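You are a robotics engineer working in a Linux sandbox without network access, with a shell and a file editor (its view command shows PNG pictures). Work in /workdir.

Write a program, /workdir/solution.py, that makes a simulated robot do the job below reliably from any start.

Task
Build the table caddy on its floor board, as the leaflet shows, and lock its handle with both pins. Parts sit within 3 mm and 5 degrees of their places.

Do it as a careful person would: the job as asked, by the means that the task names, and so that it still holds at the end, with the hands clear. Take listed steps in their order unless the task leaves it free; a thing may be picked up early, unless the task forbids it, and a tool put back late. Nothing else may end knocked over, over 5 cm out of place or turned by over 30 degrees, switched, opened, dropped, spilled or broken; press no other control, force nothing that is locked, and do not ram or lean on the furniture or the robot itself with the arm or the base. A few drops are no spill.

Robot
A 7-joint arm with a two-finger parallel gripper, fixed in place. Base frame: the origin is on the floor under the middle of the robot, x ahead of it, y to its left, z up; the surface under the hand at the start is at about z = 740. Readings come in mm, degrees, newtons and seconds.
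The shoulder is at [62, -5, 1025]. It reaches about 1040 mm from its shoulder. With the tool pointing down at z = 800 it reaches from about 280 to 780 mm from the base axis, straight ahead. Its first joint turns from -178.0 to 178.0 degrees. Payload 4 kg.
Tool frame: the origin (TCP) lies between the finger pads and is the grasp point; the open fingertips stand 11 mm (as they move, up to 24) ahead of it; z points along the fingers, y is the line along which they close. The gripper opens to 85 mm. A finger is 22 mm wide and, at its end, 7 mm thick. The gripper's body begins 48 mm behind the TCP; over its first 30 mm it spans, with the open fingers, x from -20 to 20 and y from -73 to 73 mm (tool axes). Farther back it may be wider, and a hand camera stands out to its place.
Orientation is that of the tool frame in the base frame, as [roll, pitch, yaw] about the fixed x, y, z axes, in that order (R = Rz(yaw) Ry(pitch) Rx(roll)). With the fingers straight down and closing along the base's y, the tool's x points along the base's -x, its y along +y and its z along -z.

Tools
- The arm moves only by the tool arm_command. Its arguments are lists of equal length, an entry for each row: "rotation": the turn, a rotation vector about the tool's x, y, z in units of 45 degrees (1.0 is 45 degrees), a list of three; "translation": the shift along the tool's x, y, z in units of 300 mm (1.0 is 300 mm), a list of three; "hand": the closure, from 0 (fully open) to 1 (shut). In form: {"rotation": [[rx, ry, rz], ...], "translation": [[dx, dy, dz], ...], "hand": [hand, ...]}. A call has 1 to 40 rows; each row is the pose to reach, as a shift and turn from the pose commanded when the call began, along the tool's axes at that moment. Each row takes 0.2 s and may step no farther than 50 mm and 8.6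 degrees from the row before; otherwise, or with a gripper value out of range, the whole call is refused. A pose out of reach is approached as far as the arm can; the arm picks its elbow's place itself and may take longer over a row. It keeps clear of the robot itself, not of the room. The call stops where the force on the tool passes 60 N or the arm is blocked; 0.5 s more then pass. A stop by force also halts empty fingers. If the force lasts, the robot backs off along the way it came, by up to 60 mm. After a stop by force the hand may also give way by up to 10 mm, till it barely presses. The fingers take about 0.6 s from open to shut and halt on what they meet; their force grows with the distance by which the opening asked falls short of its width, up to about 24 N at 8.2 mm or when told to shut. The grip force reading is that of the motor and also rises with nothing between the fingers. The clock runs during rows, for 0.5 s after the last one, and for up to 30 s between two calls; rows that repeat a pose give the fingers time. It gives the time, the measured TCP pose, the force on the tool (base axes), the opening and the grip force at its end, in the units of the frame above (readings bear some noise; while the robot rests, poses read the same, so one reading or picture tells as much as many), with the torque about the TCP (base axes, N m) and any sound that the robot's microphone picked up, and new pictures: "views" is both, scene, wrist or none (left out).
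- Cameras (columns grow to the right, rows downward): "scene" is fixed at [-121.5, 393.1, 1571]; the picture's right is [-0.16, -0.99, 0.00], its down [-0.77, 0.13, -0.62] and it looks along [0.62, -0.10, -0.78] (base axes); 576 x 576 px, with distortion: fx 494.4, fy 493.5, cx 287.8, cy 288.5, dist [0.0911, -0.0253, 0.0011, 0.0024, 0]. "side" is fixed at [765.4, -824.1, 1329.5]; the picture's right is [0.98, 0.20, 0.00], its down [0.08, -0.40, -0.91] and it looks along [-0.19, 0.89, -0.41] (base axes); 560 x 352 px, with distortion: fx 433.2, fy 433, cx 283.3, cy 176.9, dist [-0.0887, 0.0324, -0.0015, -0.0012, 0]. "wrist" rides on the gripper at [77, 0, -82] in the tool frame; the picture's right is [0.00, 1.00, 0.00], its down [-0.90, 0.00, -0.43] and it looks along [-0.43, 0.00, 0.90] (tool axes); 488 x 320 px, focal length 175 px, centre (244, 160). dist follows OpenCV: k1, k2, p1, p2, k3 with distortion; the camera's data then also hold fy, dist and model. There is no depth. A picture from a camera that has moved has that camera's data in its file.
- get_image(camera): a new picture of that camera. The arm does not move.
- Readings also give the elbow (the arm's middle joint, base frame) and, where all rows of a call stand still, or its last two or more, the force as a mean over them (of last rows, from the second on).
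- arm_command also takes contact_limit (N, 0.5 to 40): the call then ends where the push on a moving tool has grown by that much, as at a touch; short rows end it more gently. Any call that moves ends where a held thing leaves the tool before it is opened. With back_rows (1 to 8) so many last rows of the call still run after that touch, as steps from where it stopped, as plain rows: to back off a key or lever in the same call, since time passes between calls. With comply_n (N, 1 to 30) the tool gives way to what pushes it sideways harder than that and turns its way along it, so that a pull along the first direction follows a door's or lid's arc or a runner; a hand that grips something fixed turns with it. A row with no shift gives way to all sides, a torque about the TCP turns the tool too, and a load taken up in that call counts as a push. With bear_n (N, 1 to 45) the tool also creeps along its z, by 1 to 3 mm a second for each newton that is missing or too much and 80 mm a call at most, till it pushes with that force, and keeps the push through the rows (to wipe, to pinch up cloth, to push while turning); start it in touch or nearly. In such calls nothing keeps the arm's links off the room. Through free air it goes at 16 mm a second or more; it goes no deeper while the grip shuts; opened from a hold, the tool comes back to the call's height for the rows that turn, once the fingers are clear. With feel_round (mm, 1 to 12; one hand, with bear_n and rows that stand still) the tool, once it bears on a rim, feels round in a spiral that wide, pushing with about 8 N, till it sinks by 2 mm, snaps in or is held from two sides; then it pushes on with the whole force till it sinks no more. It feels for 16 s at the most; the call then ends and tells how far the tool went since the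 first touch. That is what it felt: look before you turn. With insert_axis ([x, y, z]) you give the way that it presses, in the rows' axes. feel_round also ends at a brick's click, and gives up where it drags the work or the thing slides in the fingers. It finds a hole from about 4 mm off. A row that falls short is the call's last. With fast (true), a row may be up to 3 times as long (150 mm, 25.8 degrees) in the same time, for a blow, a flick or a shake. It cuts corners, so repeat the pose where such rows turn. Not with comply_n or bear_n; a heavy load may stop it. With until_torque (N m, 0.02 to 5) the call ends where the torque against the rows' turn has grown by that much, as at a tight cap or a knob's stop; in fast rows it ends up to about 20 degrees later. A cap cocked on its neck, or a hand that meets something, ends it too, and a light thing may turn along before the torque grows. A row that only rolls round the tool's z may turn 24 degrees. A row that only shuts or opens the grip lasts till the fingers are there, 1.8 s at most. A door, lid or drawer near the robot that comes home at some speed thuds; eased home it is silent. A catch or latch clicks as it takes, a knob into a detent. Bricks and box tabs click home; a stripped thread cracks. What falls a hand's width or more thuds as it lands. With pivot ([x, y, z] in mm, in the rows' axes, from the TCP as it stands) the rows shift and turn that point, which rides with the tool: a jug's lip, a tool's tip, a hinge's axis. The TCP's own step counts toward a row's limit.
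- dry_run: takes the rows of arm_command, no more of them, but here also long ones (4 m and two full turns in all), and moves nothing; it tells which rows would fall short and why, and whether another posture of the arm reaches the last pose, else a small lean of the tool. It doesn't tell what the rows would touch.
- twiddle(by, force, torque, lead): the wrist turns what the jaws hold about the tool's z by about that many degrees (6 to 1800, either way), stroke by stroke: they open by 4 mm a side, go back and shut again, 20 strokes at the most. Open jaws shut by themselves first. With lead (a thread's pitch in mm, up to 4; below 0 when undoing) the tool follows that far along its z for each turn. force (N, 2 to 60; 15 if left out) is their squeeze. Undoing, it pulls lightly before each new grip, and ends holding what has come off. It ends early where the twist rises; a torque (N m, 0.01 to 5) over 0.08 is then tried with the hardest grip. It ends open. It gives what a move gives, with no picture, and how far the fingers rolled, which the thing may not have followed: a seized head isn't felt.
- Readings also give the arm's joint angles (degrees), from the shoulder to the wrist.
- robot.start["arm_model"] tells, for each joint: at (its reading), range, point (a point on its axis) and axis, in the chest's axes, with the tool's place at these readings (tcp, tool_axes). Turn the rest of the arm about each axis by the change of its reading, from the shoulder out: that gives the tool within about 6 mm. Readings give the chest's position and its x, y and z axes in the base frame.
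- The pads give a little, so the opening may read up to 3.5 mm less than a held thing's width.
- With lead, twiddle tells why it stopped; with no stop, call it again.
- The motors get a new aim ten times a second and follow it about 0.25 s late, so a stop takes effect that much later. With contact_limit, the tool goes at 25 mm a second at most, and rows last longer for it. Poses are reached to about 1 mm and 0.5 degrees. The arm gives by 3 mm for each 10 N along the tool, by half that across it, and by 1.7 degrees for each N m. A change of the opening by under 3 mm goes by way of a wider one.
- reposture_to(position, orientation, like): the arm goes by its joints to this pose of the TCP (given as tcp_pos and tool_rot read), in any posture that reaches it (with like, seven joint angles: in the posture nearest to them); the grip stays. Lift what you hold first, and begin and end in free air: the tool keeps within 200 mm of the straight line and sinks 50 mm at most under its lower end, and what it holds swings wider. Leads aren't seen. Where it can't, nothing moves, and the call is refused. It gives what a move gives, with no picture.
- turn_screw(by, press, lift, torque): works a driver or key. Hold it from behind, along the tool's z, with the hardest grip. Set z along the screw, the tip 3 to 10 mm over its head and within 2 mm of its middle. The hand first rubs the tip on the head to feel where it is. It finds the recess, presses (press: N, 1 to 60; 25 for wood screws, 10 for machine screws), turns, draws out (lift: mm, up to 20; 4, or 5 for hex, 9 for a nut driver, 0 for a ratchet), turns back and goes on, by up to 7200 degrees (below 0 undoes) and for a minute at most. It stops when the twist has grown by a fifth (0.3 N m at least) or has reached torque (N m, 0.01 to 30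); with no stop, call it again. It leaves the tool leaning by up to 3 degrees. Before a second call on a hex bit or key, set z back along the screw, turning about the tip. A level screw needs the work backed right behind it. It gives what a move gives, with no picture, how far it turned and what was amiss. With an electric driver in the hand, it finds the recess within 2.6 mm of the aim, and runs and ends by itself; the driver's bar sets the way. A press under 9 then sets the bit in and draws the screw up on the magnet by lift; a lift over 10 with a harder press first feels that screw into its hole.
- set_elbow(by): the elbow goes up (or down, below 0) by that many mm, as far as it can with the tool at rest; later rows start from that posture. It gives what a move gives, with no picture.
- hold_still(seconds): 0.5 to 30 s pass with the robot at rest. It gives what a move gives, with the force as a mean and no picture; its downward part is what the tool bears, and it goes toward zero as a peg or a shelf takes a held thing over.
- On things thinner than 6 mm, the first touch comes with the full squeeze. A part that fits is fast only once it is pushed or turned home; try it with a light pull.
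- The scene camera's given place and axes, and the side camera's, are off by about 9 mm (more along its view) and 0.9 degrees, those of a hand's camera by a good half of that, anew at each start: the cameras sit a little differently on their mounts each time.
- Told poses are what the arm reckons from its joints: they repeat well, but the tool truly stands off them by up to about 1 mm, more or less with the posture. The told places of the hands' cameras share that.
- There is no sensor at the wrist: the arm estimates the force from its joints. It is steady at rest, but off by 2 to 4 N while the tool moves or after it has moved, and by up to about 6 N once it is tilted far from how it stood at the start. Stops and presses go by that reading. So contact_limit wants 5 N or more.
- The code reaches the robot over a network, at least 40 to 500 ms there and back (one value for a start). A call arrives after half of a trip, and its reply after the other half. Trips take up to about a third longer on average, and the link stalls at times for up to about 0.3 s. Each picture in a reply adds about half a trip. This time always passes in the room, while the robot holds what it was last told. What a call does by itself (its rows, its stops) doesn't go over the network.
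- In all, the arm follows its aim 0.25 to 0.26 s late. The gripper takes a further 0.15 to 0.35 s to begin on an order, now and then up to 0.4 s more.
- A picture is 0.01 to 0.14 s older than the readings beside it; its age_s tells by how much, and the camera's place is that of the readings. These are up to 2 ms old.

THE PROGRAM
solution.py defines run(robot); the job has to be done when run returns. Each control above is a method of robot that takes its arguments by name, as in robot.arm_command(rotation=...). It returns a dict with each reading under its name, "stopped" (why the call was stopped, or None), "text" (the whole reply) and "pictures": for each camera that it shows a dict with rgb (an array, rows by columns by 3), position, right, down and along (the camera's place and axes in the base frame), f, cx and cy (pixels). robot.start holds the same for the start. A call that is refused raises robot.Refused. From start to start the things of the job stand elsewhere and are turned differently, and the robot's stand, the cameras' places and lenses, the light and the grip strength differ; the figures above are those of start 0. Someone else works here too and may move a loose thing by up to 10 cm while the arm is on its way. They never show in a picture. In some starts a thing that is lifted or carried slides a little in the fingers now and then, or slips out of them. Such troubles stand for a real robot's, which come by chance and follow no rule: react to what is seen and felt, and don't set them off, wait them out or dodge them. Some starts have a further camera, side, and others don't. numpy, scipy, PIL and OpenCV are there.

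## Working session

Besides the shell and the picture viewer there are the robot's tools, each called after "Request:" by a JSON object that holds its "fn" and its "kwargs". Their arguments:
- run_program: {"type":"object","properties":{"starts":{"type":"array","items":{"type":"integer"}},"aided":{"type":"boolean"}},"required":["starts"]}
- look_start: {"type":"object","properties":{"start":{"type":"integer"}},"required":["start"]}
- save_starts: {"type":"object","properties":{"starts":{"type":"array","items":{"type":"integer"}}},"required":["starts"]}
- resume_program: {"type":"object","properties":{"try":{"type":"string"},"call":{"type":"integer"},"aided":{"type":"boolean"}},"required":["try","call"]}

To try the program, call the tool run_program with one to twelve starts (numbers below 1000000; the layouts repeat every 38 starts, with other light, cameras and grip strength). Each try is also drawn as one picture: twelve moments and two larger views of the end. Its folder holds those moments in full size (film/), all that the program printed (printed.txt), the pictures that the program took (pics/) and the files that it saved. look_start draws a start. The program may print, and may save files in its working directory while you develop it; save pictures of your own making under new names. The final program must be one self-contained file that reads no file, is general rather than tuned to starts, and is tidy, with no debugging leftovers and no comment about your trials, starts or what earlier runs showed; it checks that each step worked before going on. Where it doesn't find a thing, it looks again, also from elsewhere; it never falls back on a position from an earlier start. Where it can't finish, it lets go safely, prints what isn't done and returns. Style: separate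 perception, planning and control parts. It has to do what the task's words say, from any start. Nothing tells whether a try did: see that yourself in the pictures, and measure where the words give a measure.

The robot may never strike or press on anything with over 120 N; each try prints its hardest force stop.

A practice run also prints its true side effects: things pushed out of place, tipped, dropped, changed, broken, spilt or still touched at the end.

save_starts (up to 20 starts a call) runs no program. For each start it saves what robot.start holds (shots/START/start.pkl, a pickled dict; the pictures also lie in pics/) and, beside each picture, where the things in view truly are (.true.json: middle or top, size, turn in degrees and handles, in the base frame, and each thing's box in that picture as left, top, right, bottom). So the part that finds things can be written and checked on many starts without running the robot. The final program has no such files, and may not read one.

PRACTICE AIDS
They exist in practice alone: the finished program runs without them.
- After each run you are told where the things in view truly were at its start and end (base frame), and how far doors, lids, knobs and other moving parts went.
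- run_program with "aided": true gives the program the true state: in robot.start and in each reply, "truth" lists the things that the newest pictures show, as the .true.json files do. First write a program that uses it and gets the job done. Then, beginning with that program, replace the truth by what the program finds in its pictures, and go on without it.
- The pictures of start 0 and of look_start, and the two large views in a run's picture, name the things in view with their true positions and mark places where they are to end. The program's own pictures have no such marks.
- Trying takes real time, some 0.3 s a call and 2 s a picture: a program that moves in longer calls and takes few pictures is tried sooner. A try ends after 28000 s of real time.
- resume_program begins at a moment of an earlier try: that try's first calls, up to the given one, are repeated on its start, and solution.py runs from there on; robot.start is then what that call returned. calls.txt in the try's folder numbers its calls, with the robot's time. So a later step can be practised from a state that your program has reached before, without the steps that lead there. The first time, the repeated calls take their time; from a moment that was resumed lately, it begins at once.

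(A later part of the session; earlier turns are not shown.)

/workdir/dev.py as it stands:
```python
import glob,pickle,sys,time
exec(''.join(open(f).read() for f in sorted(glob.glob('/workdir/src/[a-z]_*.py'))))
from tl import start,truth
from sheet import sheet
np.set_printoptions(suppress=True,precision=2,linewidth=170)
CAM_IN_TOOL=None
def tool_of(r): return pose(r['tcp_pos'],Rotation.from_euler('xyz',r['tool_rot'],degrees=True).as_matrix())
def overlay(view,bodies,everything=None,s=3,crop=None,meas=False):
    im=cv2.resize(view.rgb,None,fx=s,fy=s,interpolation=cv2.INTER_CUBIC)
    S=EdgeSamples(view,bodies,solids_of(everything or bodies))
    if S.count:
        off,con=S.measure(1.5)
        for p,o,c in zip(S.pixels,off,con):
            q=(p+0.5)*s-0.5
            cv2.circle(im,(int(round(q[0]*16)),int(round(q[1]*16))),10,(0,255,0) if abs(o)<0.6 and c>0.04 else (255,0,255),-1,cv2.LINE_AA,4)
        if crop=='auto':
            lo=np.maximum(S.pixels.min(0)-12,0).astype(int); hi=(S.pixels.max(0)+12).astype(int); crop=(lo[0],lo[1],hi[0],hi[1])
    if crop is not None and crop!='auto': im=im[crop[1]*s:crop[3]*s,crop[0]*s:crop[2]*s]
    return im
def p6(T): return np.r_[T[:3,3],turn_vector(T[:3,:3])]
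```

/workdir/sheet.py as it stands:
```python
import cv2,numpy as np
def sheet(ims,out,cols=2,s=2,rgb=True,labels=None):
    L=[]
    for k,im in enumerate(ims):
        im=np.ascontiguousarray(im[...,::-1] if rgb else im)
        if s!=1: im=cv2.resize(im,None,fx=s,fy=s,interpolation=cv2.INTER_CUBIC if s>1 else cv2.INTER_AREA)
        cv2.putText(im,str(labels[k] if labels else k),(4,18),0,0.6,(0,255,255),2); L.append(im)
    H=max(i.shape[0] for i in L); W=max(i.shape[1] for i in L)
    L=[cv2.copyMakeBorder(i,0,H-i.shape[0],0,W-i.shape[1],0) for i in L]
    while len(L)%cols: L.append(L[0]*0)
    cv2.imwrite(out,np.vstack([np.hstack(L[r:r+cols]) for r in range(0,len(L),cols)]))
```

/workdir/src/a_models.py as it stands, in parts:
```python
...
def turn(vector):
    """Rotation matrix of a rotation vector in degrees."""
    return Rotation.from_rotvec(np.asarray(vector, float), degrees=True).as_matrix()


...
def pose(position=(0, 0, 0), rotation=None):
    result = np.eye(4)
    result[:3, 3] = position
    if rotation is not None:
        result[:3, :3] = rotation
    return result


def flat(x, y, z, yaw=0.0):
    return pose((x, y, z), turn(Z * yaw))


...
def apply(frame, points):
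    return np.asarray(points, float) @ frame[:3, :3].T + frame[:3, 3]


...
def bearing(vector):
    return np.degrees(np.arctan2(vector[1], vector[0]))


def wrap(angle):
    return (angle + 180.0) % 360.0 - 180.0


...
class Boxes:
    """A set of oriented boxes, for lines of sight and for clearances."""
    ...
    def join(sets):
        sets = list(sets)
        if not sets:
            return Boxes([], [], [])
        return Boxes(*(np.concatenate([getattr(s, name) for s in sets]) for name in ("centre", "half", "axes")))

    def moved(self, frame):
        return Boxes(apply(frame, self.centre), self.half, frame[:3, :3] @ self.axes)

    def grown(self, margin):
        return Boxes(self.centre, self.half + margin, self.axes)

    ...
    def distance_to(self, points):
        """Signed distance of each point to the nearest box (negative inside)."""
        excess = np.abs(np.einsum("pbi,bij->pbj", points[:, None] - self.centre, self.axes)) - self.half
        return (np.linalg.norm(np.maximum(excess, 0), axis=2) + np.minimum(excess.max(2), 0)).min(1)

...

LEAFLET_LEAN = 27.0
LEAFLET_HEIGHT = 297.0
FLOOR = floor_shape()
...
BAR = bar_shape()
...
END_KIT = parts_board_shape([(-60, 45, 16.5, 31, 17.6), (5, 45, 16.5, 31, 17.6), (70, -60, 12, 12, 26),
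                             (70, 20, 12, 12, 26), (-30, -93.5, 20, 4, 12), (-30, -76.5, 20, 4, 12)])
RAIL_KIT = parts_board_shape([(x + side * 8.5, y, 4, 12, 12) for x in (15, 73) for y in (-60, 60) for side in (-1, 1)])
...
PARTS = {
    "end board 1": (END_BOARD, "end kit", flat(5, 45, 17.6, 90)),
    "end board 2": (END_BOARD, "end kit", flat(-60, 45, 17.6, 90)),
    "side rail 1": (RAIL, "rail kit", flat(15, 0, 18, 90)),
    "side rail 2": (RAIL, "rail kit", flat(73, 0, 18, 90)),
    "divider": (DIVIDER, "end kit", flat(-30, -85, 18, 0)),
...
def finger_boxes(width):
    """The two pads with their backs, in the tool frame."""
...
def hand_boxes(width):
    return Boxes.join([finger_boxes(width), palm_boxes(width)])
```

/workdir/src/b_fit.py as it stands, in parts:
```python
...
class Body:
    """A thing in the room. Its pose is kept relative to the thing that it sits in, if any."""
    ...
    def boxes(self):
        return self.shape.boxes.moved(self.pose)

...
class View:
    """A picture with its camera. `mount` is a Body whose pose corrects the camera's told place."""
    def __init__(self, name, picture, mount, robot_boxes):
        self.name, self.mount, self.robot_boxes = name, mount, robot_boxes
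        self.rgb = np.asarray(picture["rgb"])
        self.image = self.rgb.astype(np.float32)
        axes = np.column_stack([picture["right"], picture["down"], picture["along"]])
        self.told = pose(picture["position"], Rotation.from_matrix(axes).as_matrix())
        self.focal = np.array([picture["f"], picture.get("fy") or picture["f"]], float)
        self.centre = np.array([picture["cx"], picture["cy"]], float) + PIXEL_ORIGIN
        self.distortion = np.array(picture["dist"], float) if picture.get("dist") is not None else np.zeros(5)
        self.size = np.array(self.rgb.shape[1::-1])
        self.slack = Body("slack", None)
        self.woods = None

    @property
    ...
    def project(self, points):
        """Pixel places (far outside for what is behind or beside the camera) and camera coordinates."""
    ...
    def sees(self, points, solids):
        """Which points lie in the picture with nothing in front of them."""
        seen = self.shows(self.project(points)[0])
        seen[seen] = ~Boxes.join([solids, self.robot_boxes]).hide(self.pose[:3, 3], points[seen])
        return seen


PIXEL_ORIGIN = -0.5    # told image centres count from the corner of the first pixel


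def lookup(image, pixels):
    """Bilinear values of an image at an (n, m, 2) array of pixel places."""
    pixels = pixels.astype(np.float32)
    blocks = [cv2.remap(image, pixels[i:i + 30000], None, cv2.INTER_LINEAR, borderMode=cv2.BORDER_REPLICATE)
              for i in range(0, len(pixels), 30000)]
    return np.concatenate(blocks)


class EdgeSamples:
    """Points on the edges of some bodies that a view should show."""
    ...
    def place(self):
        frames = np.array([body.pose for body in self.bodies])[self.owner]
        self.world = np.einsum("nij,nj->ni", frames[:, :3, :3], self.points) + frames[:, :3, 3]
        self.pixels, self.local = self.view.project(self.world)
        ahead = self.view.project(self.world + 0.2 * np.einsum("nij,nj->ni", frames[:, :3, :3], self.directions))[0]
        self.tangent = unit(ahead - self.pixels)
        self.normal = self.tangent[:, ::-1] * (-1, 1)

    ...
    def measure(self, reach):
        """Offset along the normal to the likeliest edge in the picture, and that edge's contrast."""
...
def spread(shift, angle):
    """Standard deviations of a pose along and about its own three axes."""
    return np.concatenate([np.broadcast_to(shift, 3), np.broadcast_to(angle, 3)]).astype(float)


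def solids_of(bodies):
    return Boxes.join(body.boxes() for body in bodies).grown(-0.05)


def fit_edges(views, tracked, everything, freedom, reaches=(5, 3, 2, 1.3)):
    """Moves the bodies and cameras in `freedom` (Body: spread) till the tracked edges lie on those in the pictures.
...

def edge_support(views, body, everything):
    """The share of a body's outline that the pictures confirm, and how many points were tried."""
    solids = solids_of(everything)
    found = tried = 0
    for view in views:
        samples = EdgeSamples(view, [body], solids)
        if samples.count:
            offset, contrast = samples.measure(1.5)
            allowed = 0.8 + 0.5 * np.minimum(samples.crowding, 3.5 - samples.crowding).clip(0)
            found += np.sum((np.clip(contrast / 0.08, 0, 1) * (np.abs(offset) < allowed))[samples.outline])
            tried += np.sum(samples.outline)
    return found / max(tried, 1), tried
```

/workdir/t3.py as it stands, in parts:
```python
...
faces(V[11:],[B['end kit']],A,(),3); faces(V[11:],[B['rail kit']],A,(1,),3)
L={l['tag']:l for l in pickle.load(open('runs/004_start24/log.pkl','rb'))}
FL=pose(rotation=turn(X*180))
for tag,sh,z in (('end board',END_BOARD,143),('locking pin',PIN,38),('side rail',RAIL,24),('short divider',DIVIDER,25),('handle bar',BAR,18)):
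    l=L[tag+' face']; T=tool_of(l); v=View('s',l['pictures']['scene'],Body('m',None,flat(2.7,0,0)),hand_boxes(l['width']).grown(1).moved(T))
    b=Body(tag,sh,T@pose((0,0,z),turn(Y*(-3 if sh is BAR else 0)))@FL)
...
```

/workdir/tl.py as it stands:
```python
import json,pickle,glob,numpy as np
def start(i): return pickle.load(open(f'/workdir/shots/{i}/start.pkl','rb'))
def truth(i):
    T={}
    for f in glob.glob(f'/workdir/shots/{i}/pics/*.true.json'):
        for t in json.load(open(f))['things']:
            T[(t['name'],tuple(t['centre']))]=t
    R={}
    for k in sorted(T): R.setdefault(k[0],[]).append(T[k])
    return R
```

View /workdir/v/sc24.png

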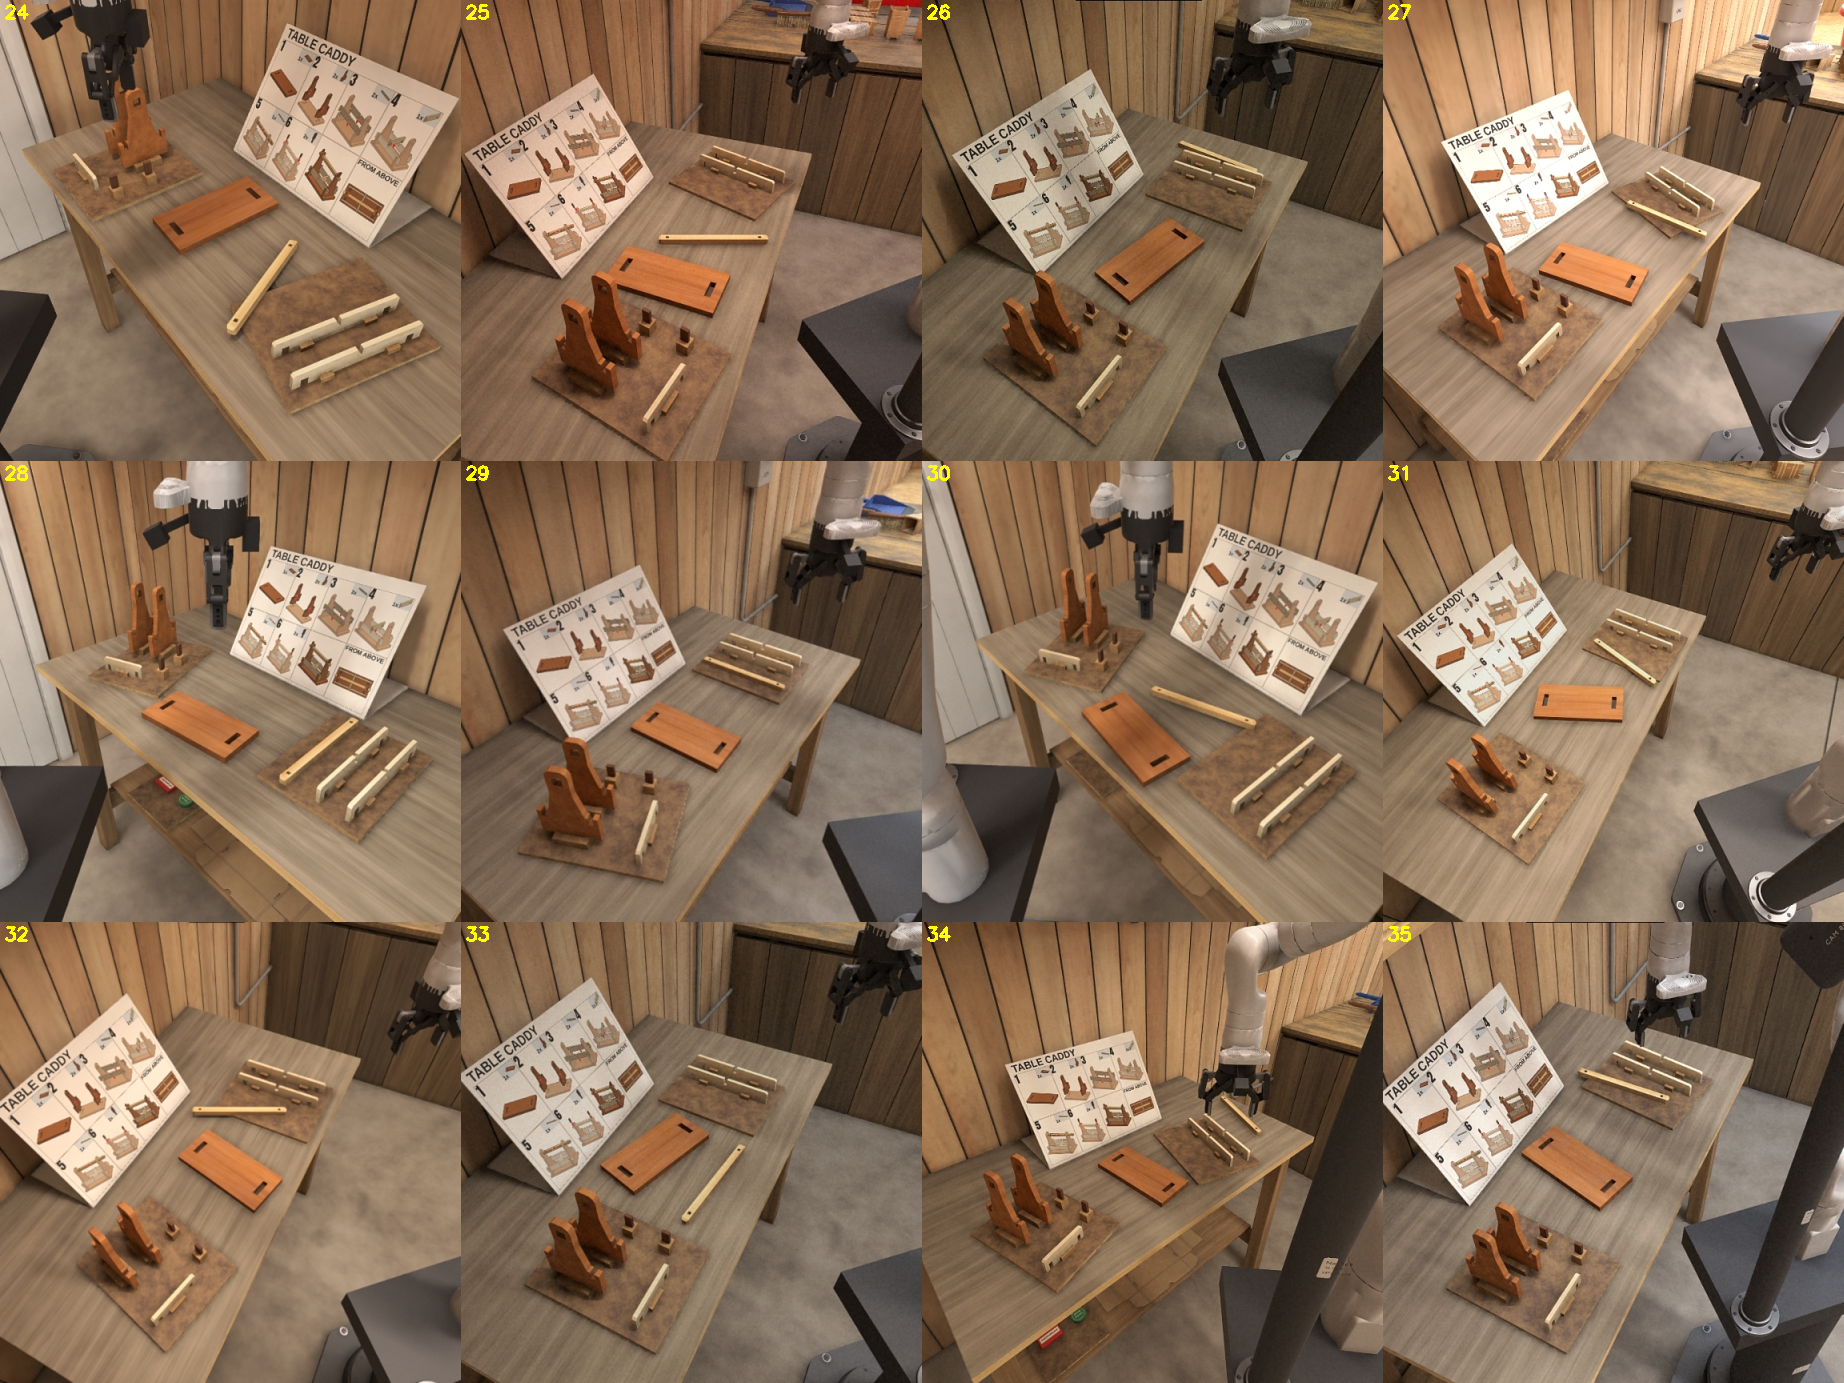

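```bash
cd /workdir && sed -i 's/^LEAFLET_LEAN = 27.0/LEAFLET_LEAN = 28.5/; s/^LEAFLET_HEIGHT = 297.0/LEAFLET_HEIGHT = 301.0/' src/a_models.py && cat >> dev.py <<'E'
def true_bodies(i):
    t=truth(i); B={}
    f=t['caddy floor'][0]; B['floor']=Body('floor',FLOOR,flat(*f['centre'][:2],756,f['yaw']))
    e=t['end board']; d=t['short divider'][0]; mid=np.mean([x['centre'] for x in e],0); 
    for yaw in (d['yaw'],d['yaw']+180):
        K=flat(*d['centre'][:2],749,yaw)@flat(30,85,0)
        if np.linalg.norm(apply(K,(-27.5,45,0))[:2]-mid[:2])<30: B['end kit']=Body('end kit',END_KIT,K)
    r=t['side rail']; mid=np.mean([x['centre'] for x in r],0); yaw=wrap(2*(r[0]['yaw']-90+45))/2-45
    B['rail kit']=Body('rail kit',RAIL_KIT,flat(*mid[:2],749,yaw)@flat(-44,0,0))
    for n,(sh,k,loc) in PARTS.items(): B[n]=Body(n,sh,loc.copy(),B[k])
    if 'handle bar' in t:
        b=t['handle bar'][0]; B['bar']=Body('bar',BAR,flat(*b['centre'],b['yaw']))
    return B
E
cat > t5.py <<'E'
from dev import *
print(start(0)['arm_model']); print(pickle.load(open('runs/004_start24/log.pkl','rb'))[2]['pictures'].keys())
out={}
for cam in ('scene','side','wrist'):
  S={}
  for i in range(38):
    s=start(i); B=true_bodies(i); A=list(B.values()); m=Body('m',None)
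    v=View(cam,s['pictures'][cam],m,hand_boxes(85).grown(2).moved(tool_of(s)) if cam!='wrist' else finger_boxes(85).moved(tool_of(s)))
    fit_edges([v],[b for b in A if b.name!='bar'],A,{m:spread(9,0.9)},(14,10,6,4,3,2,1.3))
    if 'bar' in B: fit_edges([v],[B['bar']],A,{B['bar']:spread(1,(0.1,3,1))},(4,3,2,1.3))
    out[cam,i]=(m.local,{k:b.pose for k,b in B.items()})
    if edge_support([v],B['floor'],A)[0]<0.7: continue
    L=np.log(cv2.GaussianBlur(v.image,(0,0),0.7)+4); F=np.dstack([L[...,0]-L[...,1],L[...,1]-L[...,2],L.mean(2)])
    g=np.stack(np.meshgrid(np.arange(-200,200,8),np.arange(-200,200,8),[740]),-1).reshape(-1,3)+np.r_[B['floor'].pose[:2,3],0]
    sol=solids_of(A); g=g[v.sees(g,sol.grown(3))]
    if len(g)<200: continue
    ref=np.median(lookup(F,v.project(g)[0][None])[0],0); S.setdefault('table',[]).append(ref)
    S.setdefault('tab',[]).append(lookup(F,v.project(g)[0][None])[0]-ref)
    for b in A:
        bx=b.shape.boxes; rng=np.random.default_rng(0); k=rng.integers(len(bx.centre),size=600) if b.shape.wood!='board' else np.zeros(600,int)
        u=rng.uniform(-.6,.6,(600,3)); ax=rng.integers(3,size=600); u[np.arange(600),ax]=rng.choice([-1.02,1.02],600)
        p=apply(b.pose,bx.centre[k]+np.einsum('nij,nj->ni',bx.axes[k],u*bx.half[k])); ok=v.sees(p,sol)&(p[:,2]>745)
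        if ok.sum()>10: S.setdefault(b.name.rstrip(' 12'),[]).append(lookup(F,v.project(p[ok])[0][None])[0]-ref)
  print(cam,len(S['table']),'table',np.percentile(S.pop('table'),[0,50,100],axis=0).T.ravel())
  for k,x in S.items(): print('  ',k.ljust(10),np.percentile(np.concatenate(x),[5,25,50,75,95],axis=0).T.ravel())
pickle.dump(out,open('v/true.pkl','wb'))
E
python t5.py
```

```text
{'at': [23.21, 27.23, -16.3, 75.68, 7.52, 78.13, 140.7], 'range': [[-175.0, 175.0], [-126.0, 126.0], [-175.0, 175.0], [2.0, 145.0], [-175.0, 175.0], [-117.0, 117.0], [-175.0, 175.0]], 'point': [[60.0, 0.0, -128.4], [62.1, -4.9, 0.0], [153.1, 27.1, 187.1], [237.7, 70.1, 374.9], [391.6, 204.4, 332.9], [471.7, 270.2, 311.1], [471.5, 270.4, 143.7]], 'axis': [[0.0, 0.0, 1.0], [-0.3941, 0.9191, 0.0], [-0.4206, -0.1803, -0.8892], [-0.6076, 0.7838, 0.1284], [-0.7569, -0.6204, 0.2057], [-0.6339, 0.7735, 0.0004], [0.0003, -0.0003, 1.0]], 'slides': [False, False, False, False, False, False, False], 'tcp': [471.5, 270.5, 1.6], 'tool_axes': [[-1.0, -0.0005, 0.0003], [-0.0005, 1.0, 0.0003], [-0.0003, 0.0003, -1.0]]}
dict_keys(['wrist'])
scene 32 table [0.08 0.14 0.22 0.12 0.19 0.25 4.66 4.92 5.11]
   tab        [-0.05 -0.01  0.    0.01  0.07 -0.09 -0.01  0.    0.01  0.09 -0.35 -0.09  0.    0.07  0.31]
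   floor      [ 0.14  0.28  0.31  0.34  0.49  0.11  0.26  0.32  0.37  0.64 -1.39 -0.79 -0.28 -0.07  0.  ]
   end kit    [ 0.02  0.04  0.06  0.12  0.16  0.01  0.04  0.1   0.13  0.21 -0.77 -0.43 -0.27 -0.15 -0.05]
   rail kit   [ 0.    0.03  0.07  0.12  0.18  0.01  0.04  0.09  0.14  0.27 -0.81 -0.37 -0.22 -0.12 -0.01]
   end board  [ 0.26  0.32  0.36  0.43  0.56  0.25  0.34  0.4   0.49  0.75 -1.23 -0.92 -0.58 -0.27 -0.08]
   side rail  [-0.1  -0.03  0.03  0.1   0.14 -0.06  0.01  0.06  0.14  0.21 -0.6  -0.3  -0.08  0.28  0.55]
   divider    [-0.1  -0.01  0.03  0.05  0.12 -0.01  0.04  0.07  0.1   0.17 -0.49 -0.14  0.04  0.31  0.5 ]
   pin        [ 0.18  0.23  0.26  0.32  0.51  0.07  0.11  0.17  0.23  0.5  -1.52 -0.99 -0.71 -0.48 -0.32]
   bar        [-0.08  0.02  0.05  0.11  0.21  0.03  0.1   0.14  0.19  0.36 -0.73 -0.31 -0.06  0.3   0.47]
side 37 table [0.08 0.14 0.19 0.1  0.19 0.26 4.7  4.9  5.25]
   tab        [-0.07 -0.01  0.    0.01  0.1  -0.1  -0.01  0.    0.01  0.15 -0.47 -0.08  0.    0.06  0.34]
   floor      [ 0.17  0.27  0.3   0.34  0.47  0.13  0.26  0.31  0.37  0.61 -1.31 -0.75 -0.3  -0.06  0.01]
   end kit    [ 0.03  0.06  0.09  0.14  0.2   0.04  0.1   0.14  0.17  0.34 -0.93 -0.45 -0.28 -0.15 -0.  ]
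   rail kit   [ 0.01  0.05  0.09  0.13  0.19  0.04  0.1   0.13  0.18  0.29 -0.78 -0.48 -0.23 -0.11  0.02]
   end board  [ 0.22  0.3   0.34  0.4   0.52  0.2   0.3   0.37  0.44  0.67 -1.19 -0.78 -0.51 -0.31 -0.13]
   side rail  [-0.08 -0.03  0.02  0.07  0.13 -0.04  0.01  0.05  0.12  0.19 -0.56 -0.26 -0.05  0.19  0.53]
   divider    [-0.07 -0.    0.03  0.05  0.11 -0.01  0.04  0.07  0.1   0.18 -0.49 -0.17  0.    0.25  0.45]
   pin        [ 0.11  0.2   0.28  0.32  0.44  0.04  0.12  0.18  0.25  0.39 -1.45 -0.95 -0.7  -0.49 -0.27]
   bar        [-0.07  0.02  0.05  0.1   0.2   0.04  0.09  0.14  0.2   0.35 -0.72 -0.29 -0.07  0.25  0.46]
wrist 35 table [0.05 0.14 0.2  0.11 0.19 0.24 4.63 5.01 5.31]
   tab        [-0.07 -0.01  0.    0.01  0.03 -0.1  -0.01  0.    0.01  0.03 -0.27 -0.08  0.    0.06  0.29]
   floor      [ 0.11  0.19  0.28  0.32  0.39  0.08  0.17  0.28  0.34  0.43 -0.97 -0.49 -0.19 -0.07  0.02]
   end kit    [ 0.01  0.04  0.05  0.12  0.15  0.02  0.04  0.07  0.12  0.16 -0.59 -0.33 -0.23 -0.14 -0.04]
   rail kit   [-0.01  0.03  0.06  0.11  0.14 -0.01  0.03  0.07  0.12  0.16 -0.61 -0.34 -0.2  -0.1   0.09]
   end board  [ 0.22  0.3   0.34  0.38  0.44  0.19  0.32  0.37  0.41  0.51 -1.   -0.68 -0.5  -0.34 -0.12]
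   side rail  [-0.11 -0.02  0.04  0.1   0.13 -0.08 -0.01  0.07  0.15  0.2  -1.38 -0.38 -0.16  0.12  0.5 ]
   pin        [ 0.17  0.23  0.26  0.29  0.37  0.08  0.13  0.18  0.24  0.39 -1.15 -0.89 -0.66 -0.44 -0.29]
   bar        [-0.13 -0.03  0.04  0.1   0.18  0.    0.06  0.12  0.19  0.32 -0.61 -0.28 -0.03  0.3   0.45]
   divider    [-0.13 -0.02  0.03  0.05  0.08 -0.05  0.04  0.08  0.1   0.15 -0.39 -0.2  -0.07  0.17  0.42]
```

```bash
cd /workdir && python - <<'E'
import re
s=open('src/b_fit.py').read()
s=s.replace('''PIXEL_ORIGIN = -0.5    # told image centres count from the corner of the first pixel


''','')
s=s.replace('''        self.centre = np.array([picture["cx"], picture["cy"]], float) + PIXEL_ORIGIN
''','''        self.centre = np.array([picture["cx"], picture["cy"]], float) - 0.5    # told from the first pixel's corner
''')
s=s.replace('''        self.slack = Body("slack", None)
        self.woods = None
''','''        self.slack = Body("slack", None)
''')
i=s.index('def edge_support')
s=s[:i]+'''def edge_support(views, bodies, everything):
    """The share of these bodies' outlines that the pictures confirm, and how many points were tried."""
    solids = solids_of(everything)
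    found = tried = 0
    for view in views:
        samples = EdgeSamples(view, bodies, solids)
        if samples.count:
            offset, contrast = samples.measure(1.5)
            allowed = 0.8 + 0.5 * np.minimum(samples.crowding, 3.5 - samples.crowding).clip(0)
            found += np.sum((np.clip(contrast / 0.08, 0, 1) * (np.abs(offset) < allowed))[samples.outline])
            tried += np.sum(samples.outline)
    return found / max(tried, 1), tried


'''
open('src/b_fit.py','w').write(s)
E
cat > src/c_find.py <<'E'
def colour_features(view):
    """Warmth (log of red over blue) and log brightness of each pixel."""
    level = np.log(cv2.GaussianBlur(view.image, (0, 0), 0.7) + 4)
    return level[..., 0] - level[..., 2], level.mean(2)


def usual_colour(view):
    """Warmth and brightness of the table, which fills most of the middle of a distant picture."""
    rows, columns = (slice(n // 5, n - n // 5) for n in view.rgb.shape[:2])
    return np.array([np.median(feature[rows, columns]) for feature in colour_features(view)])


def wood_likeness(view, wood, usual):
    """For each pixel, from 0 to about 1, how much it looks like this wood."""
    warmth, brightness = (feature - level for feature, level in zip(colour_features(view), usual))
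    if wood == "orange":
        return np.clip((warmth - 0.15) / 0.35, 0, 1)
    if wood == "dark":
        return np.clip((warmth - 0.1) / 0.25, 0, 1) * np.clip(-brightness / 0.5, 0, 1)
    if wood == "paper":
        return np.clip((0.03 - warmth) / 0.15, 0, 1) * np.clip((brightness + 0.3) / 0.4, 0, 1)
    return np.clip((brightness + 0.3) / 0.5, 0, 2.5) * np.clip((0.55 - warmth) / 0.2, 0, 1)


def uncovered(view, boxes):
    """1 where none of the boxes shows in the picture, else 0."""
    mask = np.ones(view.rgb.shape[:2], np.float32)
    for corners in view.project(boxes.corners())[0].reshape(-1, 8, 2):
        corners = corners[corners[:, 0] > -5e3]
        if len(corners) > 2:
            cv2.fillConvexPoly(mask, cv2.convexHull(np.round(corners).astype(np.int32)), 0)
    return mask


def probes(shape, frame, count=60):
    """Points on the most telling face of a shape, and points just around that face."""
    axes = frame[:3, :3] @ shape.boxes.axes[0]
    corners = shape.corners @ shape.boxes.axes[0]
    low, high = corners.min(0), corners.max(0)
    normal = np.argmin(high - low) if shape.wood in ("orange", "paper") else np.argmax(np.abs(axes[2]))
    border = np.clip(0.08 * np.median(high - low), 6, 16)
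    ranges = [np.arange(a - border + 1, b + border, max(2.0, border / 3)) for a, b in zip(low, high)]
    ranges[normal] = [high[normal] if axes[2, normal] > 0 else low[normal]]
    grid = np.stack(np.meshgrid(*ranges), axis=-1).reshape(-1, 3)
    distance = shape.boxes.distance_to(grid @ shape.boxes.axes[0].T)
    points = grid @ axes.T + frame[:3, 3]
    random = np.random.default_rng(0)
    return [random.permutation(points[chosen])[:count] for chosen in (distance < 0.5, distance > border / 2)]


def propose(views, usual, members, seed, centre, radius, covers, count):
    """The likeliest poses of a rigid group, found by its colours.

    `members` lists (shape, pose in the group); `seed` is the group's pose at x = y = 0 before it is turned about
    the vertical; `covers` are boxes whose pixels say nothing. Returns (score, pose), the best first.
    """
    cell, level_step = 4.0, 4.0
    points, weights, woods = [], [], []
    for shape, local in members:
        for sign, group in zip((1, -1), probes(shape, seed @ local, 120 // len(members))):
            points += list(group)
            weights += [sign / len(group) / len(members)] * len(group)
            woods += [shape.wood] * len(group)
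    points = np.array(points)
    extent = np.linalg.norm(points[:, :2], axis=1).max()
    pad, size = int(extent / cell) + 2, 2 * int(radius / cell) + 1
    ticks = cell * (np.arange(size + 2 * pad) - pad - size // 2)
    ground = np.stack(np.meshgrid(centre[0] + ticks, centre[1] + ticks, indexing="ij"), axis=-1)
    if np.ptp(points[:, 2]) > 60:
        level_step = 12.0
    keys = [(wood, level_step * round(z / level_step)) for wood, z in zip(woods, points[:, 2])]
    masks = [uncovered(view, Boxes.join([covers, view.robot_boxes])) for view in views]
    pictures = {wood: [np.dstack([wood_likeness(view, wood, usual[view.name]) * mask, mask])
                       for view, mask in zip(views, masks)] for wood in set(woods)}
    plans = {}
    for wood, z in set(keys):
        total = np.zeros(ground.shape, np.float32)
        for view, picture in zip(views, pictures[wood]):
            pixels = view.project(np.dstack([ground, np.full(ground.shape[:2], z)]))[0].astype(np.float32)
            total += cv2.remap(picture, pixels, None, cv2.INTER_LINEAR)
        plans[wood, z] = (total[..., 0] + 0.04) / (total[..., 1] + 0.1)
    yaws = np.linspace(0, 360, int(np.clip(extent, 24, 120)), endpoint=False)
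    scores = np.zeros((len(yaws), size, size), np.float32)
    for score, yaw in zip(scores, yaws):
        cells = np.round(points @ turn(Z * yaw).T / cell).astype(int) + pad
        for (i, j, _), key, weight in zip(cells, keys, weights):
            score += np.float32(weight) * plans[key][i:i + size, j:j + size]
    found = []
    for _ in range(count):
        k, i, j = np.unravel_index(scores.argmax(), scores.shape)
        found.append((scores[k, i, j], flat(*ground[i + pad, j + pad], 0, yaws[k]) @ seed))
        scores[np.abs(wrap(yaws - yaws[k])) < 20, max(i - 5, 0):i + 6, max(j - 5, 0):j + 6] = -1
    return found


E
cat > t6.py <<'E'
from dev import *
TR=pickle.load(open('v/true.pkl','rb'))
def err(a,b,sym=180):
    return np.linalg.norm((a-b)[:2,3]), abs(wrap((bearing(a[:3,0])-bearing(b[:3,0]))*360/sym))*sym/360
for i in range(38):
    s=start(i); T=TR['scene',i][1]
    v=View('scene',s['pictures']['scene'],Body('m',None,TR['scene',i][0]),hand_boxes(85).grown(2).moved(tool_of(s))); U={'scene':usual_colour(v)}
    t=time.time(); out=[]; cov=[]
    for name,mem,z,sym in (('floor',[(FLOOR,np.eye(4))],756,180),('leaf',[(LEAFLET,np.eye(4))],740,360),('end kit',0,749,360),('rail kit',0,749,180),('bar',[(BAR,np.eye(4))],754,180)):
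        mem=mem or [(sh,l) for sh,k,l in PARTS.values() if k==name and sh is not PIN]
        P=propose([v],U,mem,flat(0,0,z),(400,350),500,Boxes.join(cov),6)
        if name=='leaf': out.append(f'leaf {P[0][0]:.2f} {P[0][1][:2,3]} {bearing(P[0][1][:3,0]):.0f}'); cov.append(LEAFLET.boxes.moved(P[0][1])); continue
        if name not in T: continue
        ok=[k for k,(sc,F) in enumerate(P) if err(F,T[name],sym)[0]<15 and err(F,T[name],sym)[1]<8]
        bad=[sc for k,(sc,F) in enumerate(P) if k not in ok]
        out.append(f'{name} {ok[:1]} {P[ok[0]][0] if ok else 0:.2f}/{max(bad):.2f}')
        cov+=[sh.boxes.moved(T[name]@l) for sh,l in mem]
    print(i,U['scene'],' | '.join(out),f'{time.time()-t:.1f}s')
E
python t6.py
```

```text
0 [0.32 4.93] floor [0] 0.76/0.59 | leaf 0.60 [616. 454.] -45 | end kit [0] 0.72/0.44 | rail kit [0] 0.74/0.70 | bar [0] 0.94/0.88 3.6s
1 [0.3  4.87] floor [0] 0.80/0.69 | leaf 0.66 [588. 630.] -45 | end kit [0] 0.67/0.46 | rail kit [1] 0.66/0.68 | bar [0] 0.91/0.84 3.5s
2 [0.37 4.82] floor [0] 0.85/0.67 | leaf 0.66 [596. 482.] -45 | end kit [0] 0.72/0.48 | rail kit [0] 0.67/0.58 | bar [0] 1.08/1.07 3.5s
3 [0.28 4.77] floor [0] 0.74/0.57 | leaf 0.62 [720. 758.] 144 | end kit [0] 0.48/0.45 | rail kit [0] 1.16/1.09 | bar [3] 0.90/1.04 3.5s
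4 [0.31 4.67] floor [0] 0.70/0.56 | leaf 0.67 [496. 566.] -45 | end kit [0] 0.72/0.47 | rail kit [0] 0.78/0.74 | bar [0] 0.75/0.65 3.7s
5 [0.36 4.82] floor [] 0.00/0.78 | leaf 0.53 [448. 726.] -63 | end kit [] 0.00/0.55 | rail kit [1] 0.83/0.87 | bar [2] 0.90/0.94 3.8s
6 [0.41 4.75] floor [0] 0.63/0.52 | leaf 0.53 [616. 746.] -75 | end kit [0] 0.58/0.47 | rail kit [0] 0.92/0.92 | bar [0] 1.05/0.94 3.8s
7 [0.36 4.94] floor [0] 0.80/0.67 | leaf 0.61 [528. 510.] -45 | end kit [0] 0.60/0.44 | rail kit [0] 0.73/0.73 | bar [0] 0.93/0.83 3.3s
8 [0.42 4.66] floor [0] 0.78/0.67 | leaf 0.62 [716. 762.] 147 | end kit [0] 0.42/0.41 | rail kit [3] 0.69/0.92 | bar [0] 0.85/0.77 3.1s
9 [0.3 4.8] floor [0] 0.82/0.68 | leaf 0.61 [572. 466.] -42 | end kit [0] 0.58/0.47 | rail kit [0] 1.13/1.05 | bar [0] 1.08/0.97 3.1s
10 [0.34 4.91] floor [0] 0.76/0.57 | leaf 0.60 [496. 502.] -48 | end kit [0] 0.62/0.51 | rail kit [0] 1.01/0.93 | bar [0] 0.91/0.83 3.1s
11 [0.24 5.07] floor [0] 0.79/0.68 | leaf 0.63 [836. 778.] 123 | end kit [0] 0.60/0.52 | rail kit [2] 0.66/0.77 | bar [0] 0.82/0.73 2.9s
12 [0.23 4.98] floor [0] 0.80/0.70 | leaf 0.57 [552. 486.] -45 | end kit [0] 0.50/0.42 | rail kit [1] 0.74/0.88 | bar [0] 0.98/0.83 2.8s
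13 [0.37 5.03] floor [0] 0.75/0.60 | leaf 0.60 [456. 498.] -45 | end kit [0] 0.67/0.52 | rail kit [1] 0.63/0.64 | bar [0] 0.89/0.80 2.8s
14 [0.5  4.82] floor [0] 0.74/0.62 | leaf 0.49 [448. 614.] 135 | end kit [0] 0.73/0.59 | rail kit [1] 0.68/0.69 | bar [1] 0.93/0.97 2.8s
15 [0.43 4.72] floor [0] 0.68/0.50 | leaf 0.60 [572. 634.] -45 | end kit [0] 0.67/0.61 | rail kit [1] 0.86/0.94 | bar [0] 0.91/0.87 2.8s
16 [0.41 4.73] floor [0] 0.78/0.66 | leaf 0.61 [480. 782.] -51 | end kit [] 0.00/0.45 | rail kit [] 0.00/0.96 | bar [] 0.00/1.04 2.8s
17 [0.34 4.88] floor [0] 0.77/0.60 | leaf 0.58 [608. 530.] -45 | end kit [0] 0.70/0.52 | rail kit [1] 0.83/0.86 | bar [0] 0.92/0.73 2.8s
18 [0.37 4.75] floor [0] 0.82/0.69 | leaf 0.55 [568. 562.] -45 | end kit [0] 0.62/0.47 | rail kit [1] 0.98/0.98 | bar [0] 1.10/0.94 2.9s
19 [0.31 4.94] floor [0] 0.86/0.69 | leaf 0.64 [616. 598.] -45 | end kit [0] 0.51/0.44 | rail kit [0] 1.04/1.01 | bar [0] 0.99/0.87 3.0s
20 [0.29 4.85] floor [0] 0.65/0.48 | leaf 0.63 [816. 742.] 132 | end kit [0] 0.49/0.40 | rail kit [0] 0.89/0.84 | bar [0] 0.94/0.92 2.9s
21 [0.37 4.67] floor [] 0.00/0.63 | leaf 0.57 [720. 686.] 129 | end kit [] 0.00/0.60 | rail kit [] 0.00/1.00 | bar [2] 0.86/0.98 3.0s
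22 [0.48 4.94] floor [0] 0.76/0.58 | leaf 0.59 [532. 606.] -45 | end kit [] 0.00/0.52 | rail kit [0] 0.74/0.68 | bar [2] 0.62/0.70 3.9s
23 [0.58 4.93] floor [0] 0.67/0.60 | leaf 0.56 [524. 582.] -36 | end kit [0] 0.63/0.45 | rail kit [1] 0.67/0.67 | bar [1] 0.73/0.73 3.9s
24 [0.47 4.68] floor [0] 0.67/0.48 | leaf 0.61 [752. 814.] 144 | end kit [0] 0.55/0.51 | rail kit [1] 0.78/0.85 | bar [0] 0.95/0.87 3.9s
25 [0.5  4.75] floor [0] 0.66/0.56 | leaf 0.62 [600. 462.] -48 | end kit [0] 0.72/0.50 | rail kit [1] 0.79/0.81 | bar [0] 0.91/0.83 4.0s
26 [0.39 4.62] floor [0] 0.81/0.64 | leaf 0.64 [596. 378.] -48 | end kit [0] 0.74/0.47 | rail kit [0] 1.05/0.96 | bar [0] 0.86/0.75 4.1s
27 [0.37 5.04] floor [0] 0.75/0.58 | leaf 0.63 [592. 534.] -48 | end kit [0] 0.63/0.46 | rail kit [1] 0.66/0.69 | bar [0] 0.86/0.79 3.9s
28 [0.4 4.8] floor [0] 0.68/0.52 | leaf 0.64 [548. 534.] -45 | end kit [0] 0.46/0.45 | rail kit [1] 0.85/0.86 | bar [0] 1.09/0.91 4.1s
29 [0.37 4.78] floor [0] 0.73/0.57 | leaf 0.65 [588. 558.] -45 | end kit [0] 0.67/0.57 | rail kit [1] 0.62/0.63 | bar [0] 0.87/0.76 4.0s
30 [0.44 4.66] floor [0] 0.81/0.61 | leaf 0.65 [720. 790.] 144 | end kit [] 0.00/0.57 | rail kit [1] 0.97/0.98 | bar [] 0.00/1.00 3.9s
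31 [0.36 4.94] floor [0] 0.75/0.59 | leaf 0.64 [680. 510.] -45 | end kit [0] 0.69/0.47 | rail kit [0] 0.63/0.63 | bar [0] 0.98/0.85 4.1s
32 [0.43 4.86] floor [0] 0.87/0.71 | leaf 0.62 [672. 530.] -48 | end kit [0] 0.65/0.54 | rail kit [1] 0.73/0.76 | bar [0] 0.94/0.90 4.0s
33 [0.35 4.72] floor [0] 0.83/0.65 | leaf 0.62 [652. 550.] -45 | end kit [0] 0.64/0.54 | rail kit [1] 0.78/0.79 | bar [] 0.00/0.91 4.1s
34 [0.52 4.67] floor [0] 0.74/0.57 | leaf 0.62 [604. 534.] -45 | end kit [0] 0.68/0.48 | rail kit [0] 0.92/0.92 | bar [0] 0.92/0.89 3.6s
35 [0.27 4.84] floor [0] 0.81/0.64 | leaf 0.61 [276.  98.] 144 | end kit [0] 0.70/0.52 | rail kit [0] 0.80/0.79 | bar [0] 1.02/0.91 3.3s
36 [0.31 4.95] floor [0] 0.65/0.55 | leaf 0.66 [596. 450.] -48 | end kit [0] 0.63/0.50 | rail kit [0] 0.56/0.55 | bar [0] 0.93/0.82 3.2s
37 [0.3  4.87] floor [0] 0.70/0.53 | leaf 0.64 [588. 598.] -51 | end kit [0] 0.75/0.48 | rail kit [] 0.00/0.51 | bar [] 0.00/0.36 3.3s
```

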